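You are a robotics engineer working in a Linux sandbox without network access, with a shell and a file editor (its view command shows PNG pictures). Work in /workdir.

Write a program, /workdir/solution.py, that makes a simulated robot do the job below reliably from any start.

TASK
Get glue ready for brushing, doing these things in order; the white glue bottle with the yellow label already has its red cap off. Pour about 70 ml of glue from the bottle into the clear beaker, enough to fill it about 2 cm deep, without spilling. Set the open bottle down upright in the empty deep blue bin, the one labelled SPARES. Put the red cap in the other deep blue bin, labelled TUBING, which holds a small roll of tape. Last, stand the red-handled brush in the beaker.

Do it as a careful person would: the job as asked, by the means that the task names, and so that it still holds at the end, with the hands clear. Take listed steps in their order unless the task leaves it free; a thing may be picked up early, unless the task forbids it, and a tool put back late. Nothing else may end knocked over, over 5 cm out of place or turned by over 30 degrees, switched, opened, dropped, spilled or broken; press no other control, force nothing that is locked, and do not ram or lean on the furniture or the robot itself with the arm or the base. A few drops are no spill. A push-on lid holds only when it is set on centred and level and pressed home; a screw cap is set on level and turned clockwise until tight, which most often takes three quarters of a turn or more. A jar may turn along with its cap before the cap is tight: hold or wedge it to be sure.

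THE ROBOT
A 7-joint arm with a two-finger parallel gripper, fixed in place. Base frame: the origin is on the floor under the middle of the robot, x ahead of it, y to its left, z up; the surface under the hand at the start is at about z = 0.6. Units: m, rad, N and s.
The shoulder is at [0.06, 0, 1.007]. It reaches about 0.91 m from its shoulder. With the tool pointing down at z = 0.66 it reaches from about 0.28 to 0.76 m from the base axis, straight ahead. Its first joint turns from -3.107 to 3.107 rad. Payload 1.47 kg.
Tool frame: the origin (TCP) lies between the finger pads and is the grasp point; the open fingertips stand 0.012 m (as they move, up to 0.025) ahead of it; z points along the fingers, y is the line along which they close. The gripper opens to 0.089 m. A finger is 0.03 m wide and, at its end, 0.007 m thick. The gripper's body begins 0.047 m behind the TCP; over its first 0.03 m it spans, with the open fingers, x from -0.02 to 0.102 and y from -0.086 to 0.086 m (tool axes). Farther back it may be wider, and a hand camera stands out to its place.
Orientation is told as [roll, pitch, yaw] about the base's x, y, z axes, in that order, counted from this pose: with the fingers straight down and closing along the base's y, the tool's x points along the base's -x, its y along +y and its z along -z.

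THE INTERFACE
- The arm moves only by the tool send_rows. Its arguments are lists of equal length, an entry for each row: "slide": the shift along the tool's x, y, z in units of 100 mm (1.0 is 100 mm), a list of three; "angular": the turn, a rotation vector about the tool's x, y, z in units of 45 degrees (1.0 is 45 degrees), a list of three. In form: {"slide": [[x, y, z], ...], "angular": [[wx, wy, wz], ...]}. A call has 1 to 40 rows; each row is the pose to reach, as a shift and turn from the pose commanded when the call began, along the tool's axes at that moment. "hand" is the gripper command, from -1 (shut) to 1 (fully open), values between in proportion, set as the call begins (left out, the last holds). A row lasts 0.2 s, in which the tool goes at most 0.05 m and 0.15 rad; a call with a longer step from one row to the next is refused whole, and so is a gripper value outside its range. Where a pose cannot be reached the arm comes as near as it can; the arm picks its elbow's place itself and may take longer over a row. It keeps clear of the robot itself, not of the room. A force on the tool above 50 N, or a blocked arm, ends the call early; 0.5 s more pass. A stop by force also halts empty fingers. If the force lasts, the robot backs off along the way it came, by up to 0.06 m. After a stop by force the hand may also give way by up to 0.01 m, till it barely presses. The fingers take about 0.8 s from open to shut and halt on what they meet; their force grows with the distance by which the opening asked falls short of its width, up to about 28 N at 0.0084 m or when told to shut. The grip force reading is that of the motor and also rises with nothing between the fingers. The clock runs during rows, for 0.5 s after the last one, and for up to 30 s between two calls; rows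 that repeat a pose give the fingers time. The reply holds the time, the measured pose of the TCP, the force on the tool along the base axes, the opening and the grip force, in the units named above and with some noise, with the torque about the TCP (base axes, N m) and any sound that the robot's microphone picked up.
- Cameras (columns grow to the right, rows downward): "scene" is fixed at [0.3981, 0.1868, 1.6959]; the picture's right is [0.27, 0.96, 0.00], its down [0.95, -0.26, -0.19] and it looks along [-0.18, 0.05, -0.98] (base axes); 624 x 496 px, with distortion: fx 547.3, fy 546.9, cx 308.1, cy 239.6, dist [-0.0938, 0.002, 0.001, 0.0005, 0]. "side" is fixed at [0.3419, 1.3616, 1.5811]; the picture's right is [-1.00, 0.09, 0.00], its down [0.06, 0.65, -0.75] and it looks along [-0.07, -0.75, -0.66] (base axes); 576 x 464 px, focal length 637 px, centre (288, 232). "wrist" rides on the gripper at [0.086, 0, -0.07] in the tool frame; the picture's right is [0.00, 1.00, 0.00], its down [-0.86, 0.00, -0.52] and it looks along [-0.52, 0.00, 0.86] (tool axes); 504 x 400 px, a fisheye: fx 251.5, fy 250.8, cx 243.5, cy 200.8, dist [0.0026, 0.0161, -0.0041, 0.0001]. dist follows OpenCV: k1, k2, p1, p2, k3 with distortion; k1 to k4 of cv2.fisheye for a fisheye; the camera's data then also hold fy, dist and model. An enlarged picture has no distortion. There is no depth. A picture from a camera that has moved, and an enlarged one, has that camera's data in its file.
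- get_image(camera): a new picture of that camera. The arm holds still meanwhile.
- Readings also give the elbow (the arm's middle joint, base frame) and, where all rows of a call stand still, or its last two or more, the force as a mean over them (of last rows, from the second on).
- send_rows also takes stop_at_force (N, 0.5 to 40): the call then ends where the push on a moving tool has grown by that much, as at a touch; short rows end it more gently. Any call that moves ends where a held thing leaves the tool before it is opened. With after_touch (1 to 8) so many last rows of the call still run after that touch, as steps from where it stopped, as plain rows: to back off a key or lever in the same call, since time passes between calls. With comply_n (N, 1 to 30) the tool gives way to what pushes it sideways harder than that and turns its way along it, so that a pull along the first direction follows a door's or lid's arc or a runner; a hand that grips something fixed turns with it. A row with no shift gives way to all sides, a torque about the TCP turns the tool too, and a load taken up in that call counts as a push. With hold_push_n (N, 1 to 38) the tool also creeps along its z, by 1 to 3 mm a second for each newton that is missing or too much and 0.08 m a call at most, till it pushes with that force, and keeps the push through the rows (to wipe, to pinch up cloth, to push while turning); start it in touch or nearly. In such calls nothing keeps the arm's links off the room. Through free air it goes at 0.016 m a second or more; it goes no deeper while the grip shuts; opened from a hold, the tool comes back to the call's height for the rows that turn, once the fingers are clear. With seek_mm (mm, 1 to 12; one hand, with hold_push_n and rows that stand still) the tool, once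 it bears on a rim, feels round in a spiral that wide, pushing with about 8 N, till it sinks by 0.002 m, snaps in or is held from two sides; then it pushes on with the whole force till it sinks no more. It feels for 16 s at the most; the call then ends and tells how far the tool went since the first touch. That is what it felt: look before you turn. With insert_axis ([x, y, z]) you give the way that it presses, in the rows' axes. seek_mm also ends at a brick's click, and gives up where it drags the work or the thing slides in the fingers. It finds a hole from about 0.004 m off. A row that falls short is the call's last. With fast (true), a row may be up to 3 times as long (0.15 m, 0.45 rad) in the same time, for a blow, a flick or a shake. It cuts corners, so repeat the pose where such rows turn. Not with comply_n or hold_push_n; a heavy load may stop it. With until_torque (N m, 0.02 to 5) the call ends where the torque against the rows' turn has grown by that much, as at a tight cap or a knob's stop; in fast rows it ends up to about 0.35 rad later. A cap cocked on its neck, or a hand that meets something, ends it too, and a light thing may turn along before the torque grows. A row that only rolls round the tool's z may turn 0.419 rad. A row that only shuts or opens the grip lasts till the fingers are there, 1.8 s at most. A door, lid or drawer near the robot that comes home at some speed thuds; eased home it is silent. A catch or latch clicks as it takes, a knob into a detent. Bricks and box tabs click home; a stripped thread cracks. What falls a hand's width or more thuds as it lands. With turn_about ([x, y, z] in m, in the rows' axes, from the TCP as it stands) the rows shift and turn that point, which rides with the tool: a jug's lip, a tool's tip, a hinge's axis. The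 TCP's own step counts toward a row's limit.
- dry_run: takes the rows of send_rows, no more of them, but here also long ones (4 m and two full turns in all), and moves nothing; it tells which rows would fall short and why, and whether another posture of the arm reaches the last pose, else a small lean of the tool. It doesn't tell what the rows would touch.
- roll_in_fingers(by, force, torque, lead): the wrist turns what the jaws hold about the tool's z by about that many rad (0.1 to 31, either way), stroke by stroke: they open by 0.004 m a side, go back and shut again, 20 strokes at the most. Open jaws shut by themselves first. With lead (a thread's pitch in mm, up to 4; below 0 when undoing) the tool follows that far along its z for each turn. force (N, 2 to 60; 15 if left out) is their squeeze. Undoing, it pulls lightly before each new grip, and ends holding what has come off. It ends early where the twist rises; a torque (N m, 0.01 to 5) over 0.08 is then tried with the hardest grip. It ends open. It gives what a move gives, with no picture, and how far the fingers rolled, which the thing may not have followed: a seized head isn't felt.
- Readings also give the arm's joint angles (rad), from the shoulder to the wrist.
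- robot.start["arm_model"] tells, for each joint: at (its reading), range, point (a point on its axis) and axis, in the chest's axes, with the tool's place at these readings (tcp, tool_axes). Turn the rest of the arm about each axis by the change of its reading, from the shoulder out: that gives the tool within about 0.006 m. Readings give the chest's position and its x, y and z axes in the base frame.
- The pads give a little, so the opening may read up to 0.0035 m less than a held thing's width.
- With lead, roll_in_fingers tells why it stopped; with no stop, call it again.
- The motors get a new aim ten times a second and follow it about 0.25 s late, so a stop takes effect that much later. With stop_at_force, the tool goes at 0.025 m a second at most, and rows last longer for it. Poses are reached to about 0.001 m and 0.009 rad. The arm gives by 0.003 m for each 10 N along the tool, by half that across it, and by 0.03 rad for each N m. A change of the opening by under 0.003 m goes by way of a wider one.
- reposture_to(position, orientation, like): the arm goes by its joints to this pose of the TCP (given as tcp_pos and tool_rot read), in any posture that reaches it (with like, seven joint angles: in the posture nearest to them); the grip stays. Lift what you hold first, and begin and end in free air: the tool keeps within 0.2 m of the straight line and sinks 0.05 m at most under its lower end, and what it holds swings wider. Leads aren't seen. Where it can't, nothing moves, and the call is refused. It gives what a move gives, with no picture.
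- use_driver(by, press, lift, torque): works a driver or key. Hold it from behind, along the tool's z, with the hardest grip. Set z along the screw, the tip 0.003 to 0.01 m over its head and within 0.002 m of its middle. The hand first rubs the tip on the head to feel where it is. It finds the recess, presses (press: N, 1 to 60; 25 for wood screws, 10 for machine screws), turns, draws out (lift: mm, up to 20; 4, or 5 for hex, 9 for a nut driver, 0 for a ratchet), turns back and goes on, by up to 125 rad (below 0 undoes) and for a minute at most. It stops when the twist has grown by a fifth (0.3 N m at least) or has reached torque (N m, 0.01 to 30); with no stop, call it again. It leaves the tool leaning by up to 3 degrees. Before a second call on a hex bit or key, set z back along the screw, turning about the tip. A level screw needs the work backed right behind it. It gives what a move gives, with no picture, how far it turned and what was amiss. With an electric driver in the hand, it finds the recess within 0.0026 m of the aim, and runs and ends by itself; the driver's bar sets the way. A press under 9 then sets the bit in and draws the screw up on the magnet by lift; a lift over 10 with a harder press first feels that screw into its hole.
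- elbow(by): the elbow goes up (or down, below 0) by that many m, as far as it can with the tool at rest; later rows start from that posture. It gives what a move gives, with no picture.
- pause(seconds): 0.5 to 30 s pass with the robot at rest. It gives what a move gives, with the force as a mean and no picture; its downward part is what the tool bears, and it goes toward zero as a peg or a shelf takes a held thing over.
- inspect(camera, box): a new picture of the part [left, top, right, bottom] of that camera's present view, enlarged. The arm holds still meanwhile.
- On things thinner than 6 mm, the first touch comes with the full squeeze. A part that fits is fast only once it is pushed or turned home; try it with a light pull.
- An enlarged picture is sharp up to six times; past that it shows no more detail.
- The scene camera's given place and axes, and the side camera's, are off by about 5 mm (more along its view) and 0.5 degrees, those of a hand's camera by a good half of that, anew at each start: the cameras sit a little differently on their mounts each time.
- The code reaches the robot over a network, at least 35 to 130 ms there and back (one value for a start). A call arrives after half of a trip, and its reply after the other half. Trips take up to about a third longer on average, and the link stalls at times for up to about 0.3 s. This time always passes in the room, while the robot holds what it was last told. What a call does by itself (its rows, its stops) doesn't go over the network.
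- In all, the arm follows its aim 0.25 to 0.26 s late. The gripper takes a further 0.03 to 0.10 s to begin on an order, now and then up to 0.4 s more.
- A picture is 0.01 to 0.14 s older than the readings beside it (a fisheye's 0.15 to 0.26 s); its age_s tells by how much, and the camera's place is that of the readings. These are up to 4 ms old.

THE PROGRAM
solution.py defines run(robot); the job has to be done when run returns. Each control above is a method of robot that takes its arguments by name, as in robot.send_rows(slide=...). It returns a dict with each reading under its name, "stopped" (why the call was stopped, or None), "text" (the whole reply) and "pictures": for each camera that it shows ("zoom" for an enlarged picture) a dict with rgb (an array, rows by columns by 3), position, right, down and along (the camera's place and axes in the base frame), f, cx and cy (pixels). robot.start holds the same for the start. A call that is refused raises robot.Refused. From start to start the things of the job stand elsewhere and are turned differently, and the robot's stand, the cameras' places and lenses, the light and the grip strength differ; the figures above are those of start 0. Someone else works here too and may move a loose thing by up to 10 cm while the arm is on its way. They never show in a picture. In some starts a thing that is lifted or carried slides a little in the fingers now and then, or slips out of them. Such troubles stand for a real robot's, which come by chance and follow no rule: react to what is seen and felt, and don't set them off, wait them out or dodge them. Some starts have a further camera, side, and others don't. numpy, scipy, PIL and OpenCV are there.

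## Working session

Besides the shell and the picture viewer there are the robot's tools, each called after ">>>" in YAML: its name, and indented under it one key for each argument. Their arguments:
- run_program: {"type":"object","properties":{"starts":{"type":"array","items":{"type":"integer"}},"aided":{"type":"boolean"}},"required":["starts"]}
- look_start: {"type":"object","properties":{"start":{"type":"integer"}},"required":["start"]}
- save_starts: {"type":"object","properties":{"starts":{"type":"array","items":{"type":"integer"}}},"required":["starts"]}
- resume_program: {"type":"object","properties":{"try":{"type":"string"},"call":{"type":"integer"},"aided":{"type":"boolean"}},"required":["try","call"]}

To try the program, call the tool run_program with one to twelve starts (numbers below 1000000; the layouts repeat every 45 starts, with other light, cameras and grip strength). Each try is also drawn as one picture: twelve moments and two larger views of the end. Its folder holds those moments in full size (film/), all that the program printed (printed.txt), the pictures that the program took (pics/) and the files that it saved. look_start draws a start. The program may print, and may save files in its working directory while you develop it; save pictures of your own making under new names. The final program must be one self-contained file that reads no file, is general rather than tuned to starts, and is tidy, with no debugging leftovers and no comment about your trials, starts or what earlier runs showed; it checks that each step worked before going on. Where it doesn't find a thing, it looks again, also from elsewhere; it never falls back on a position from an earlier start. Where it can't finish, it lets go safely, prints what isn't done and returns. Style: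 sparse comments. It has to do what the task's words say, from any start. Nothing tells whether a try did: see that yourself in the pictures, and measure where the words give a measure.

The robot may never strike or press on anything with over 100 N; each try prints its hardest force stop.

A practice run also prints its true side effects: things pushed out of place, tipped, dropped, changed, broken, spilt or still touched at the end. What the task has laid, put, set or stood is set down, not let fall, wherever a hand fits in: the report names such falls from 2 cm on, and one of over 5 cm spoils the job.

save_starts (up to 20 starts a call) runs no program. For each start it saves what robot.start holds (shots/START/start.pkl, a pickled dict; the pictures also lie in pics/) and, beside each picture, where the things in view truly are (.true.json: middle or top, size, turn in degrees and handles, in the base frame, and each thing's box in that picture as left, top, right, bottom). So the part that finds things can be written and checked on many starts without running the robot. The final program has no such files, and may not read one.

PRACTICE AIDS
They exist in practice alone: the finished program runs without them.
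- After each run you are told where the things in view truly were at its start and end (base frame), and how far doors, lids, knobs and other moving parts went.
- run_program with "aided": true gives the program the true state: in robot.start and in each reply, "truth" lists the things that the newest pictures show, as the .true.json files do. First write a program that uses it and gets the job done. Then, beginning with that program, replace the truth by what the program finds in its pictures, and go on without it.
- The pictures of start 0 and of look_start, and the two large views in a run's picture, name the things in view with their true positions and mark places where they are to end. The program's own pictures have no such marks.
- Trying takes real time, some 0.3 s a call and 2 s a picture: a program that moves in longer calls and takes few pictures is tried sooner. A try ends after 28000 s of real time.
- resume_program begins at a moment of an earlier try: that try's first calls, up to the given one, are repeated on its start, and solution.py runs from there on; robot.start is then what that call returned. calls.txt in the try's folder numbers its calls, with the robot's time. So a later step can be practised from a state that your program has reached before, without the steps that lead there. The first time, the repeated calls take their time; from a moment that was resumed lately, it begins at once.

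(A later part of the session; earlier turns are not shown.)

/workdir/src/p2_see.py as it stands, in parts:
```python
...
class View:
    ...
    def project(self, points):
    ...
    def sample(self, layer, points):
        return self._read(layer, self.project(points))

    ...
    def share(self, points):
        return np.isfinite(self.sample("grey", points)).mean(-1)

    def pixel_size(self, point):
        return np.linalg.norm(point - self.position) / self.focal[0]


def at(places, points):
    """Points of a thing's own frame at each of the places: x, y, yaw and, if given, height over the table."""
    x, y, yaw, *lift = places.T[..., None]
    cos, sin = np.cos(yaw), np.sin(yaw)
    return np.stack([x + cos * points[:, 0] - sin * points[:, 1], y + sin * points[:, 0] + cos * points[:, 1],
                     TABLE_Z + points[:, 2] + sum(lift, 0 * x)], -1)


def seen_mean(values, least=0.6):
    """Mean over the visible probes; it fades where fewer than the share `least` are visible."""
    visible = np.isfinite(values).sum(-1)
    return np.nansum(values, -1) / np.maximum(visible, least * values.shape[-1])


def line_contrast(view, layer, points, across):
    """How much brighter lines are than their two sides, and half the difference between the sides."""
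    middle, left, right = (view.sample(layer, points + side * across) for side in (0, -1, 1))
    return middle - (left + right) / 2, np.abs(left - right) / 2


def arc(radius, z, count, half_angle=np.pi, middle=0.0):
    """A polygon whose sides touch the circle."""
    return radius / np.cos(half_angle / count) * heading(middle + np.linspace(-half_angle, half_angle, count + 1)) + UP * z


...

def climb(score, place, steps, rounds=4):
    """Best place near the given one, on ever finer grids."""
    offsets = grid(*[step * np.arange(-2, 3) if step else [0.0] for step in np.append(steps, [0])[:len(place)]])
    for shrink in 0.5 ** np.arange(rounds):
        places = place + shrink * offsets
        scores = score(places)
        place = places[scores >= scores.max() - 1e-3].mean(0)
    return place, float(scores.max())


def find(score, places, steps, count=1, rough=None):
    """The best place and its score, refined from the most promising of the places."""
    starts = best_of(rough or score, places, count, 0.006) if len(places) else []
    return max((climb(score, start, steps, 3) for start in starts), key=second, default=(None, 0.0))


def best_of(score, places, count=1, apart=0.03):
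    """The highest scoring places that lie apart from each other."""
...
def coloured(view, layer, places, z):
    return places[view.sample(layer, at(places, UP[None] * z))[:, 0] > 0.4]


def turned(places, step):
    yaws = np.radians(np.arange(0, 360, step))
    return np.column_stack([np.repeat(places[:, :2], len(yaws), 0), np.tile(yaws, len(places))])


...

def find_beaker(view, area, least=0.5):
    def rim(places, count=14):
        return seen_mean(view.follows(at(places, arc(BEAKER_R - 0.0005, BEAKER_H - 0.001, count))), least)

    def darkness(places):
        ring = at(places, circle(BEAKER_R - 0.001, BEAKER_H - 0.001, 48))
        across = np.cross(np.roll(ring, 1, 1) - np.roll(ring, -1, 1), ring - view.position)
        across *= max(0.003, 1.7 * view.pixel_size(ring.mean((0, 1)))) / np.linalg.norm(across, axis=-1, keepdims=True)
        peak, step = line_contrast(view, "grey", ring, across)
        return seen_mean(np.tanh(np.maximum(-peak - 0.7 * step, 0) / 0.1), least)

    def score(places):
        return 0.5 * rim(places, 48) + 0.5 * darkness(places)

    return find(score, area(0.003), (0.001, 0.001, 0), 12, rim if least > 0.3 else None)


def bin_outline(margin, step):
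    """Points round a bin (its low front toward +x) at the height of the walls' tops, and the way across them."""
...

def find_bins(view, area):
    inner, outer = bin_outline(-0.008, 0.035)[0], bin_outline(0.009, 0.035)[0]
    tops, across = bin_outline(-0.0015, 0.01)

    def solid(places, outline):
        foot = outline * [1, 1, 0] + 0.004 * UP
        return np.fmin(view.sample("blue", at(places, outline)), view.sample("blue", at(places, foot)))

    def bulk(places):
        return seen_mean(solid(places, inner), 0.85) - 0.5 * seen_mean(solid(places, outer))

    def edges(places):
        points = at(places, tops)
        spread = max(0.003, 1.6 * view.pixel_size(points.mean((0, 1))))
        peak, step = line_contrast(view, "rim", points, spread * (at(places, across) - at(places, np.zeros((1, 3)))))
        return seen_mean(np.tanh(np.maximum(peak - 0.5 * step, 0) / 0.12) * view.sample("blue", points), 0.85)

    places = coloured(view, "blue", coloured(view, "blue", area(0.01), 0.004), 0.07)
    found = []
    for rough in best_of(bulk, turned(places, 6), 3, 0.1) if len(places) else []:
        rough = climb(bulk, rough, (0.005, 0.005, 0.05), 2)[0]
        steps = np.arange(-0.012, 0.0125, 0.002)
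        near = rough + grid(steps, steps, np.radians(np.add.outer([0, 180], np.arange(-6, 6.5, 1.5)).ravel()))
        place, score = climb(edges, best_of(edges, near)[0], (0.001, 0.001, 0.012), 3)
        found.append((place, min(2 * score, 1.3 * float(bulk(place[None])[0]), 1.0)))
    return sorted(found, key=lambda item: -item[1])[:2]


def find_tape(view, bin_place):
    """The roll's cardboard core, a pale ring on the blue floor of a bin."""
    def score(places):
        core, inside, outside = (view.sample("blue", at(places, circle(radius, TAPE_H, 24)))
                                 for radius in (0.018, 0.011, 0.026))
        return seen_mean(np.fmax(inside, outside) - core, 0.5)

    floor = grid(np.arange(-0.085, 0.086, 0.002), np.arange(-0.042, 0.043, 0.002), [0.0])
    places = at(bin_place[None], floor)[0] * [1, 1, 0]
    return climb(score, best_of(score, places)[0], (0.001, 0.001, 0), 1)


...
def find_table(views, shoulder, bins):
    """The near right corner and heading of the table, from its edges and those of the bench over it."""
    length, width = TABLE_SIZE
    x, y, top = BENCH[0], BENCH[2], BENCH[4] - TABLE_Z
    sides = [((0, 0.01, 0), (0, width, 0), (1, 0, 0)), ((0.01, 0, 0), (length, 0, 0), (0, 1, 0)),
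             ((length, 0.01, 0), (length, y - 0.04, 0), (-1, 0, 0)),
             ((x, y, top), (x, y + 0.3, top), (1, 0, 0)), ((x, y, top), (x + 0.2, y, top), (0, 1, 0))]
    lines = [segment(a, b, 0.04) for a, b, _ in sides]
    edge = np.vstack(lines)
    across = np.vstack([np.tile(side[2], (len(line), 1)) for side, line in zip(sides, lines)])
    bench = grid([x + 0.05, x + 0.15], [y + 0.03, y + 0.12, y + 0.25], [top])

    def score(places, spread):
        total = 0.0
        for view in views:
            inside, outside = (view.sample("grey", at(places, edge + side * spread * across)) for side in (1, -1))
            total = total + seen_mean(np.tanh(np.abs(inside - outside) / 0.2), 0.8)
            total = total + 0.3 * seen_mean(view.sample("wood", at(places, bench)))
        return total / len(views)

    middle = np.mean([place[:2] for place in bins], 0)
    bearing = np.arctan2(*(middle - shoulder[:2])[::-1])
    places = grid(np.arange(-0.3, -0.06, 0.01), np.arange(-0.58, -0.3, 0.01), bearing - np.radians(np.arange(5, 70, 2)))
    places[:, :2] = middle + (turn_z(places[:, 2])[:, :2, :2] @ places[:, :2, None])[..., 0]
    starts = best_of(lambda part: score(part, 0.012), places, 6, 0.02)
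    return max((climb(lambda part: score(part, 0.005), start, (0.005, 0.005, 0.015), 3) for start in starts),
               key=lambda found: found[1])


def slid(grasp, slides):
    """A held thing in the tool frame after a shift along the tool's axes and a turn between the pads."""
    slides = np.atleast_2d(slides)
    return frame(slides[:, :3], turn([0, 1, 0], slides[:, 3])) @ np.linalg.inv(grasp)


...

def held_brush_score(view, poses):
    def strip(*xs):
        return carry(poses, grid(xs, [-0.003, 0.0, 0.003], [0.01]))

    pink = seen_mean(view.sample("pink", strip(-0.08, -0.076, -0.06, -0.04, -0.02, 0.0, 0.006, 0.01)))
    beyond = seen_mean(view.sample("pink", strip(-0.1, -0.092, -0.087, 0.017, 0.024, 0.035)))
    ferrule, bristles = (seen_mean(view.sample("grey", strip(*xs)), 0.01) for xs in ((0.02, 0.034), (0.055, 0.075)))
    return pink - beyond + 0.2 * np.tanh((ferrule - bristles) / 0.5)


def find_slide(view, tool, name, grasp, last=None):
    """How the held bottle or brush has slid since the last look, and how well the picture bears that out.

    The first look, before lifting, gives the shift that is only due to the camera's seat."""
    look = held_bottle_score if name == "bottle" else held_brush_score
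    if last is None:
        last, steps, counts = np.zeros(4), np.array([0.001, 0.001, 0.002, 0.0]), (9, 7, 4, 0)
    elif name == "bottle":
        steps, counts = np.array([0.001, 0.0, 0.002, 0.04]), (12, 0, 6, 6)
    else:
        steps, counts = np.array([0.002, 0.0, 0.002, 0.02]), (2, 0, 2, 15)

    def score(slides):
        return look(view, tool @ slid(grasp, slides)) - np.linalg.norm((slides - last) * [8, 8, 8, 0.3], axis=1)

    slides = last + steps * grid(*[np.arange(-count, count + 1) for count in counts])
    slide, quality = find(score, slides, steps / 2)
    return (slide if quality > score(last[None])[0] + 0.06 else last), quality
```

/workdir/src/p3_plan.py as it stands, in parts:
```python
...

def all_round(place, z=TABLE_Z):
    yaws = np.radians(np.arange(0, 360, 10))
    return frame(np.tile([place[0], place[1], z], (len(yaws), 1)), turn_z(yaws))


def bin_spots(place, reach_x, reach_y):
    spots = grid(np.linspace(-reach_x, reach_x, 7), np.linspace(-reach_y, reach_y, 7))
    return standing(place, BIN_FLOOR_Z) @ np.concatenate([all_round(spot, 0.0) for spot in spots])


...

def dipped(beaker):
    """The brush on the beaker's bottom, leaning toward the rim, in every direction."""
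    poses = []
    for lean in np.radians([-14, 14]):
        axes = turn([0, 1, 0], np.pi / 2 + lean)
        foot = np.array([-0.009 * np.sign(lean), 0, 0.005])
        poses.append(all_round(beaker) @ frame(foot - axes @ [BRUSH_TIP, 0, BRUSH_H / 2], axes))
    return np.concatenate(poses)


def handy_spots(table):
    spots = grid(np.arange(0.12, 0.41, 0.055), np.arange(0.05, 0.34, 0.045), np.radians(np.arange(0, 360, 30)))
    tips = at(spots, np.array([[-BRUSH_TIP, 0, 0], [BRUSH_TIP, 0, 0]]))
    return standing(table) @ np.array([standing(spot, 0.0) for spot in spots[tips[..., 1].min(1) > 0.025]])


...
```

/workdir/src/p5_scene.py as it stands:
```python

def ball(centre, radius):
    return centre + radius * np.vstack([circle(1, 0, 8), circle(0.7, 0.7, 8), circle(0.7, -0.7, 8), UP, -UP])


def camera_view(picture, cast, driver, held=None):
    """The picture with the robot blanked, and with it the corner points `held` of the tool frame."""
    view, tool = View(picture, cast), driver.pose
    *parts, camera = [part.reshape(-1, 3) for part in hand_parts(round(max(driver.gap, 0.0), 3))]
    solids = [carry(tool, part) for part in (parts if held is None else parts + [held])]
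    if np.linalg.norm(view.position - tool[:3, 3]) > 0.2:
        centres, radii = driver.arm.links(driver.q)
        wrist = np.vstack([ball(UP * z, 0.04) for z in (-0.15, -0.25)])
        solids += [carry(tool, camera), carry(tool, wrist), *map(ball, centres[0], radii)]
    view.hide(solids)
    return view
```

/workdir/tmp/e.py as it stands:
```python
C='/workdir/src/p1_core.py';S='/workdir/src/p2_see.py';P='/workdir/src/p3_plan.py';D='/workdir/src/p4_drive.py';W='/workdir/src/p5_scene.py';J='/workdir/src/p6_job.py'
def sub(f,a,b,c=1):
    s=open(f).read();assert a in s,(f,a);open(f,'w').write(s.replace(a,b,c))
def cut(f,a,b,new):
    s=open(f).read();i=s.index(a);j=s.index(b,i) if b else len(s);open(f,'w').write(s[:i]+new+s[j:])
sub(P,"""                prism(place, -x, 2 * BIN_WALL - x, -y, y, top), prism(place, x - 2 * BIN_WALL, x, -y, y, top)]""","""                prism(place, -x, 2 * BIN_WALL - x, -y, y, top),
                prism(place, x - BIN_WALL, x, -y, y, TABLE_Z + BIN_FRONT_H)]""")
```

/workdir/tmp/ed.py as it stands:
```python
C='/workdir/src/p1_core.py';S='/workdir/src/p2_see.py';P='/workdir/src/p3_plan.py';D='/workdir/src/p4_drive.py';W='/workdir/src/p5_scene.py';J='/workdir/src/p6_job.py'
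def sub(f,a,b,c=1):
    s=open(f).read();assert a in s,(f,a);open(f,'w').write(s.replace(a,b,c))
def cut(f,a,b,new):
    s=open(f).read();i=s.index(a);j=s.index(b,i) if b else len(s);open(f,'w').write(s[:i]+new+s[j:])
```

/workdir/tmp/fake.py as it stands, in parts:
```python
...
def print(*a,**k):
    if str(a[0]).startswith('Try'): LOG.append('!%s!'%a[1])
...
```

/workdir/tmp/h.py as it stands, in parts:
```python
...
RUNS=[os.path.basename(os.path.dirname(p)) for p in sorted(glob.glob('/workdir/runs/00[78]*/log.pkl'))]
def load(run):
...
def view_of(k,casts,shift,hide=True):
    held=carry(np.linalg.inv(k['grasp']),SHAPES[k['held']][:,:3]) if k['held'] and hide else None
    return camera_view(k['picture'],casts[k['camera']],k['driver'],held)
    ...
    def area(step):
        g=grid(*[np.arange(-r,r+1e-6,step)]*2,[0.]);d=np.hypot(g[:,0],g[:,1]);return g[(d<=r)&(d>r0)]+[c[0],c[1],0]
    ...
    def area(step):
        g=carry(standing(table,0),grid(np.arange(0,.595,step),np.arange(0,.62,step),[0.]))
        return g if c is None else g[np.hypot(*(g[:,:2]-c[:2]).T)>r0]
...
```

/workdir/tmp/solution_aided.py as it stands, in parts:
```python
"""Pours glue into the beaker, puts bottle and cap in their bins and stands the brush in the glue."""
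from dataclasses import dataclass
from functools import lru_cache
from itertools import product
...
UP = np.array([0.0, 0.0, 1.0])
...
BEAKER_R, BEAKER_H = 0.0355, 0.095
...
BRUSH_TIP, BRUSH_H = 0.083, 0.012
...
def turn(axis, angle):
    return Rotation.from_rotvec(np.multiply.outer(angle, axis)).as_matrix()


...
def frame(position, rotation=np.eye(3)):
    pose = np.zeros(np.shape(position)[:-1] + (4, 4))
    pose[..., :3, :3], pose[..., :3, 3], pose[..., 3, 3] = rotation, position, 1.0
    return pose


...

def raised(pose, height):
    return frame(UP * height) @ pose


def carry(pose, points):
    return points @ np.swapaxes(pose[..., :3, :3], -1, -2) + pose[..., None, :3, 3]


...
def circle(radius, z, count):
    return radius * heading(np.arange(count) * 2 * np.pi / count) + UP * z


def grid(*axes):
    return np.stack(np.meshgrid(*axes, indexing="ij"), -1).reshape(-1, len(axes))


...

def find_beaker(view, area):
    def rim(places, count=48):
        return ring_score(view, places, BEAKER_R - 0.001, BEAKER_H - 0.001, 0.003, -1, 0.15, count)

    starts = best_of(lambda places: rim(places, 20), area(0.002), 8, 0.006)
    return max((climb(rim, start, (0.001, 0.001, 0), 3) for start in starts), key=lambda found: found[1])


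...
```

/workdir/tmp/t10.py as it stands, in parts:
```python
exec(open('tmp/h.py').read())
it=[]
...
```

View /workdir/tmp/m.png

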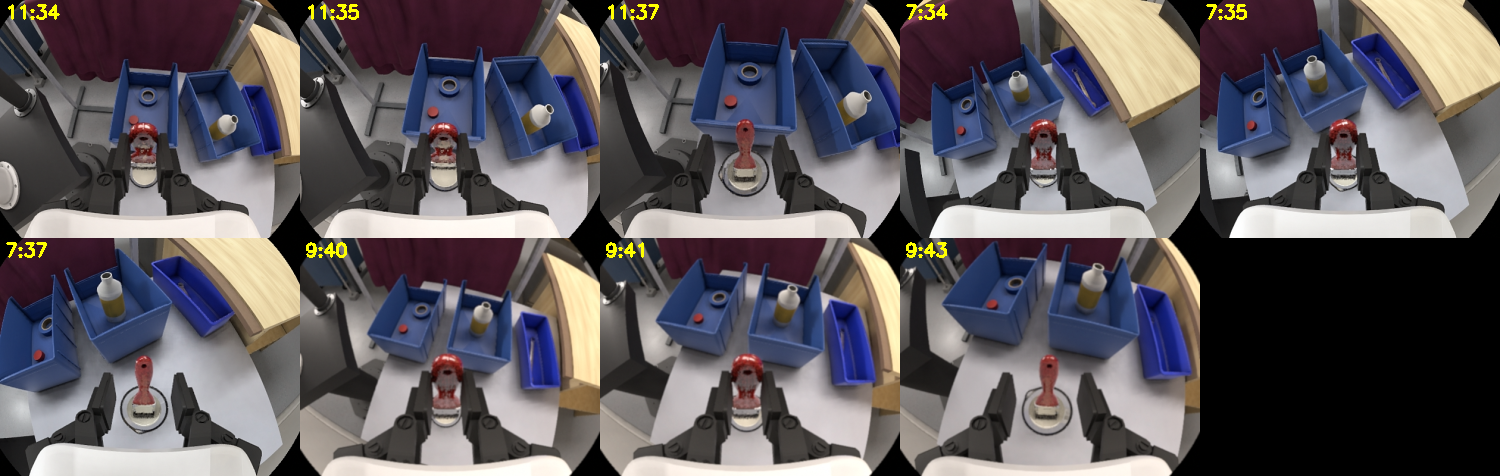

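```bash
cd /workdir; cp -r src tmp/src_bak; cat tmp/ed.py > tmp/e.py; cat >> tmp/e.py <<'E'
sub(C,"from dataclasses import dataclass\n","")
sub(S,"def find_beaker(view, area, least=0.5):\n",'''def find_beaker(view, area):
    spots = area(0.003)
    least = np.clip(0.8 * view.share(at(spots, circle(BEAKER_R, BEAKER_H, 16))).max(initial=0), 0.12, 0.5)

''')
sub(S,"find(score, area(0.003), (0.001, 0.001, 0), 12,","find(score, spots, (0.001, 0.001, 0), 12,")
cut(S,"def find_bins(view, area):","def find_tape",'''BIN_INSIDE, BIN_OUTSIDE = bin_outline(-0.008, 0.035)[0], bin_outline(0.009, 0.035)[0]
BIN_TOPS, BIN_ACROSS = bin_outline(-0.0015, 0.01)


def bin_bulk(view, places, least=0.85):
    def solid(outline):
        foot = outline * [1, 1, 0] + 0.004 * UP
        return np.fmin(view.sample("blue", at(places, outline)), view.sample("blue", at(places, foot)))

    return seen_mean(solid(BIN_INSIDE), least) - 0.5 * seen_mean(solid(BIN_OUTSIDE))


def bin_edges(view, places, least=0.85):
    points = at(places, BIN_TOPS)
    spread = max(0.003, 1.6 * view.pixel_size(points.mean((0, 1))))
    across = spread * (at(places, BIN_ACROSS) - at(places, np.zeros((1, 3))))
    peak, step = line_contrast(view, "rim", points, across)
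    return seen_mean(np.tanh(np.maximum(peak - 0.5 * step, 0) / 0.12) * view.sample("blue", points), least)


def bin_score(view, places, least=0.85):
    return np.minimum(2 * bin_edges(view, places, least), 1.3 * bin_bulk(view, places, least))


def find_bins(view, area, count=3):
    bulk, edges = partial(bin_bulk, view), partial(bin_edges, view)
    places = coloured(view, "blue", coloured(view, "blue", area(0.01), 0.004), 0.07)
    steps = np.arange(-0.012, 0.0125, 0.002)
    offsets = grid(steps, steps, np.radians(np.add.outer([0, 180], np.arange(-6, 6.5, 1.5)).ravel()))
    found = []
    for rough in best_of(bulk, turned(places, 6), count, 0.1) if len(places) else []:
        place = find(edges, climb(bulk, rough, (0.005, 0.005, 0.05), 2)[0] + offsets, (0.001, 0.001, 0.012))[0]
        found.append((place, float(bin_score(view, place[None])[0])))
    return sorted(found, key=second, reverse=True)


def find_bin(view, area):
    return max(find_bins(view, area, 1), key=second, default=(None, 0.0))


''')
sub(C,"from functools import lru_cache","from functools import lru_cache, partial")
sub(S,"key=lambda found: found[1])","key=second)")
cut(S,"def held_brush_score","",'''def held_brush_score(view, poses):
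    def strip(layer, ys, *xs):
        return seen_mean(view.sample(layer, carry(poses, grid(xs, ys, [0.011]))), 0.01)

    narrow, wide = [-0.002, 0.002], np.linspace(-0.012, 0.012, 7)
    end = strip("pink", narrow, -0.08, -0.077) - strip("pink", narrow, -0.086, -0.09)
    neck = strip("pink", wide, 0.01, 0.005, -0.002) - strip("pink", wide, 0.016, 0.021, 0.028)
    root = strip("grey", wide, 0.037, 0.032, 0.026) - strip("grey", wide, 0.043, 0.05, 0.06)
    return 0.3 * end + 0.5 * neck + 0.4 * np.tanh(root / 1.0)


def find_slide(view, tool, name, grasp, last=None):
    """How the held bottle or brush has slid since the last look.

    The first look, before lifting, gives the shift that is only due to the camera's seat."""
    look = held_bottle_score if name == "bottle" else held_brush_score
    steps = np.array([0.001, 0.001, 0.002, 0.04 if name == "bottle" else 0.02])
    if last is None:
        last, counts, margin = np.zeros(4), (9, 7, 4, 0) if name == "bottle" else (4, 4, 0, 0), 0.0
    else:
        counts, margin = (12, 0, 6, 6) if name == "bottle" else (8, 0, 0, 20), 0.06

    def score(slides):
        return look(view, tool @ slid(grasp, slides)) - np.linalg.norm((slides - last) * [8, 8, 8, 0.3], axis=1)

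    slides = last + steps * grid(*[np.arange(-count, count + 1) for count in counts])
    slide, quality = find(score, slides, steps / 2 * np.sign(counts))
    return slide if quality > score(last[None])[0] + margin else last


def leaning(beaker, lean, foot):
    """The brush with its bristles on the beaker's bottom, so far off the middle, in every direction."""
    axes = turn([0, 1, 0], np.pi / 2 + lean)
    return all_round(beaker) @ frame([foot, 0, 0.005] - axes @ [BRUSH_TIP, 0, BRUSH_H / 2], axes)


def shows_handle(view, beaker):
    """Whether the red handle rises out of the beaker."""
    poses = np.concatenate([leaning(beaker, lean, foot) for lean, foot in grid([0.25, 0.35, 0.42, 0.49], [-0.02, -0.012])])
    handle, beyond = (view.sample("pink", carry(poses, grid(xs, [0.0], [BRUSH_H / 2])))
                      for xs in (np.linspace(-0.078, 0.005, 12), [-0.1, -0.11]))
    return (seen_mean(handle, 0.8) - seen_mean(beyond)).max() > 0.75
''')
sub(S,'''def climb(score, place, steps, rounds=4):
    """Best place near the given one, on ever finer grids."""''','''def climb(score, place, steps, rounds=4):
    """Best place near the given one, on ever finer grids."""''')
cut(P,"def dipped(beaker):","def handy_spots",'''def dipped(beaker):
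    return np.concatenate([leaning(beaker, side * np.radians(14), -side * 0.009) for side in (-1, 1)])


''')
s=open(P).read();i=s.index("def all_round");j=s.index("def bin_spots");t=s[i:j];open(P,'w').write(s[:i]+s[j:])
sub(C,"def raised(",t+"def raised(")
E
python tmp/e.py; cat > tmp/t7.py <<'E'
exec(open('tmp/h.py').read())
ims=[];name=sys.argv[1];show=eval(sys.argv[2])
for run in RUNS:
    S,K,casts,_=load(run);o=[];g0=None
    for i,k in enumerate(K):
        if k['held']!=name or k['camera']!='wrist': g0=None;continue
        v=view_of(k,casts,0,False);g=k['grasp']
        if name=='brush' and g[0,2]<0: continue
        if g0 is None: last=None
        prev=last;sl=find_slide(v,k['pose'],name,g,last);last=sl;q=(held_bottle_score if name=='bottle' else held_brush_score)(v,k['pose']@slid(g,sl))[0]
        if g0 is None: g0=sl
        P=(k['pose']@slid(g,sl-g0))[0];t=k['true'].get(name)
        c=carry(P,np.array([[0,0,.066 if name=='bottle' else .006]]))[0]
        e='' if t is None else 'e%.0f/%+.0f'%(1000*np.linalg.norm(c-t['centre']),np.degrees(np.arccos(min(1,P[2,2])))-t['tilt'])
        o.append('%d:%s%.2f %s'%(i,('(%.0f,%.0f,%.0f,%.0f)'%(*(sl[:3]*1000),np.degrees(sl[3])) if not np.array_equal(sl,prev) else ''),q,e))
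        if (run[9:],i) in show or (show==[] and name=='brush' and len(ims)<18):
            P=(k['pose']@slid(g,sl))[0]
            pts=np.vstack([arc(.011,.132,24),arc(.009,.132,24),arc(.026,.1,30),arc(.026,.083,8,.6),arc(.026,0,8,.6)]) if name=='bottle' else grid([-.083,.013,.04,.083],np.linspace(-.012,.012,5),[.011])
            px=v.project(carry(P,pts));M=np.array([[2,0,110-2*245],[0,2,150-2*270]],float);im=cv2.warpAffine(k['picture']['rgb'],M,(220,300),flags=cv2.INTER_CUBIC)
            for q in px: cv2.circle(im,tuple((M@[*q,1]).round().astype(int)),1,(0,255,0),-1)
            cv2.putText(im,'%s:%d'%(run[9:],i),(2,14),0,.5,(255,255,0),1);ims.append(im)
    if o: print(run[9:],' '.join([x for j,x in enumerate(o) if '(' in x or j%4==0 or name=='brush']))
while len(ims)%6: ims.append(0*ims[0])
cv2.imwrite('tmp/m.png',np.vstack([np.hstack(ims[k:k+6]) for k in range(0,len(ims),6)])[...,::-1])
E
OMP_NUM_THREADS=1 python tmp/t7.py brush '[]'
```

```text
0 29:(-2,-2,0,0)0.62 e1/-1 30:(5,-2,0,-3)0.84 e5/-3 31:(8,-2,0,-4)0.93 e7/-4
24 28:(-1,0,0,0)0.68 e0/+0 29:(8,0,0,-3)0.96 e6/-3 30:0.96 e7/-3
11 33:(2,1,0,0)0.75 e1/+0 34:(8,1,0,4)0.88 e9/-3 35:0.83 e9/-3 36:0.87 e9/-3
7 33:(5,3,0,0)0.87 e1/-1 34:(8,3,0,-2)0.97 e2/-2 35:0.94 e2/-2 36:(9,3,0,-2)0.92 e2/-2
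9 39:(-3,5,0,0)0.49 e1/-1 40:(6,5,0,-3)0.78 e8/-3 41:(9,5,0,-4)0.90 e10/-4 42:(10,5,0,-6)0.91 e11/-5
```

View /workdir/tmp/m.png

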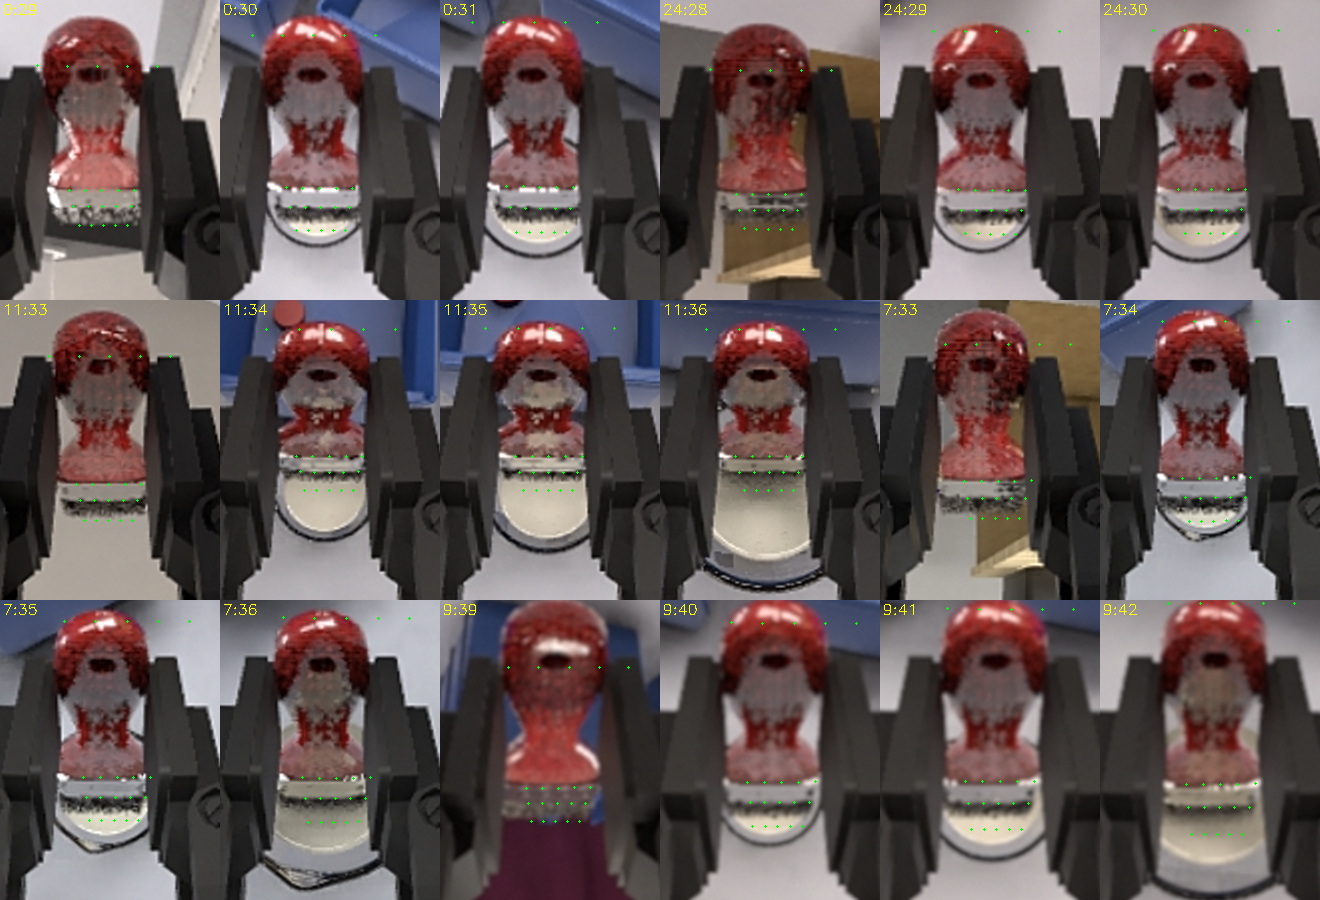

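```bash
cd /workdir; cat tmp/ed.py > tmp/e.py; cat >> tmp/e.py <<'E'
cut(S,"def held_brush_score","def find_slide",'''def held_brush_score(view, poses):
    def strip(layer, xs, half_width=0.012, z=0.011):
        return seen_mean(view.sample(layer, carry(poses, grid(xs, np.linspace(-1, 1, 7) * half_width, [z]))), 0.01)

    end = strip("pink", [-0.081, -0.078], 0.003, 0.003) - strip("pink", [-0.086, -0.089], 0.003, 0.003)
    neck = strip("pink", [0.01, 0.005, -0.002]) - strip("pink", [0.016, 0.021, 0.028])
    root = strip("grey", [0.037, 0.032, 0.026]) - strip("grey", [0.043, 0.05, 0.06])
    return 0.3 * end + 0.5 * neck + 0.4 * np.tanh(root)


''')
E
python tmp/e.py; OMP_NUM_THREADS=1 python tmp/t7.py brush '[]'
```

```text
0 29:(-2,2,0,0)0.83 e1/-1 30:(-0,2,0,-0)0.91 e2/-0 31:0.93 e1/-0
24 28:(0,-1,0,0)0.88 e0/+0 29:0.92 e0/+0 30:0.95 e0/+0
11 33:(3,1,0,0)1.01 e1/+0 34:(3,1,0,7)0.88 e4/-0 35:0.82 e4/-0 36:0.84 e4/-0
7 33:(4,-4,0,0)1.01 e1/-1 34:(2,-4,0,1)1.02 e3/+1 35:1.02 e2/+1 36:0.96 e3/+1
9 39:(-2,-5,0,0)0.37 e1/-1 40:(2,-5,0,-2)0.93 e5/-2 41:0.91 e4/-2 42:(3,-5,0,-2)0.92 e5/-2
```

```bash
cd /workdir; sed -i "s/if name=='brush' and g\[0,2\]<0: continue/pass/" tmp/t7.py; OMP_NUM_THREADS=1 python tmp/t7.py brush '[0]' 2>&1 | grep -v -e Trace -e File -e Error -e '^ '; ls runs/009*; 
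```

```text
0 25:(-2,2,0,0)1.16 e1/-1 26:1.12 e1/-1 29:(-2,2,0,0)0.83 e1/-1 30:(-0,2,0,-0)0.91 e2/-0 31:0.93 e1/-0
24 28:(0,-1,0,0)0.88 e0/+0 29:0.92 e0/+0 30:0.95 e0/+0
11 33:(3,1,0,0)1.01 e1/+0 34:(3,1,0,7)0.88 e4/-0 35:0.82 e4/-0 36:0.84 e4/-0
21 33:(-2,-1,0,0)1.06 e1/-2 34:1.02 e1/-2 35:(1,-1,0,-5)1.09 e6/+3
7 33:(4,-4,0,0)1.01 e1/-1 34:(2,-4,0,1)1.02 e3/+1 35:1.02 e2/+1 36:0.96 e3/+1
9 33:(2,-3,0,0)0.61 e8/-3 34:(0,-3,0,9)0.95 e12/+5 35:(-9,-3,0,19)0.70 e22/+16 39:(-2,-5,0,0)0.37 e1/-1 40:(2,-5,0,-2)0.93 e5/-2 41:0.91 e4/-2 42:(3,-5,0,-2)0.92 e5/-2
runs/009_start13:
calls.txt
film
film.png
log.pkl
pics
printed.txt
solution.py

runs/009_start21:
calls.txt
film
film.png
log.pkl
pics
printed.txt
solution.py

runs/009_start7:
calls.txt
film
film.png
log.pkl
pics
printed.txt
solution.py
```

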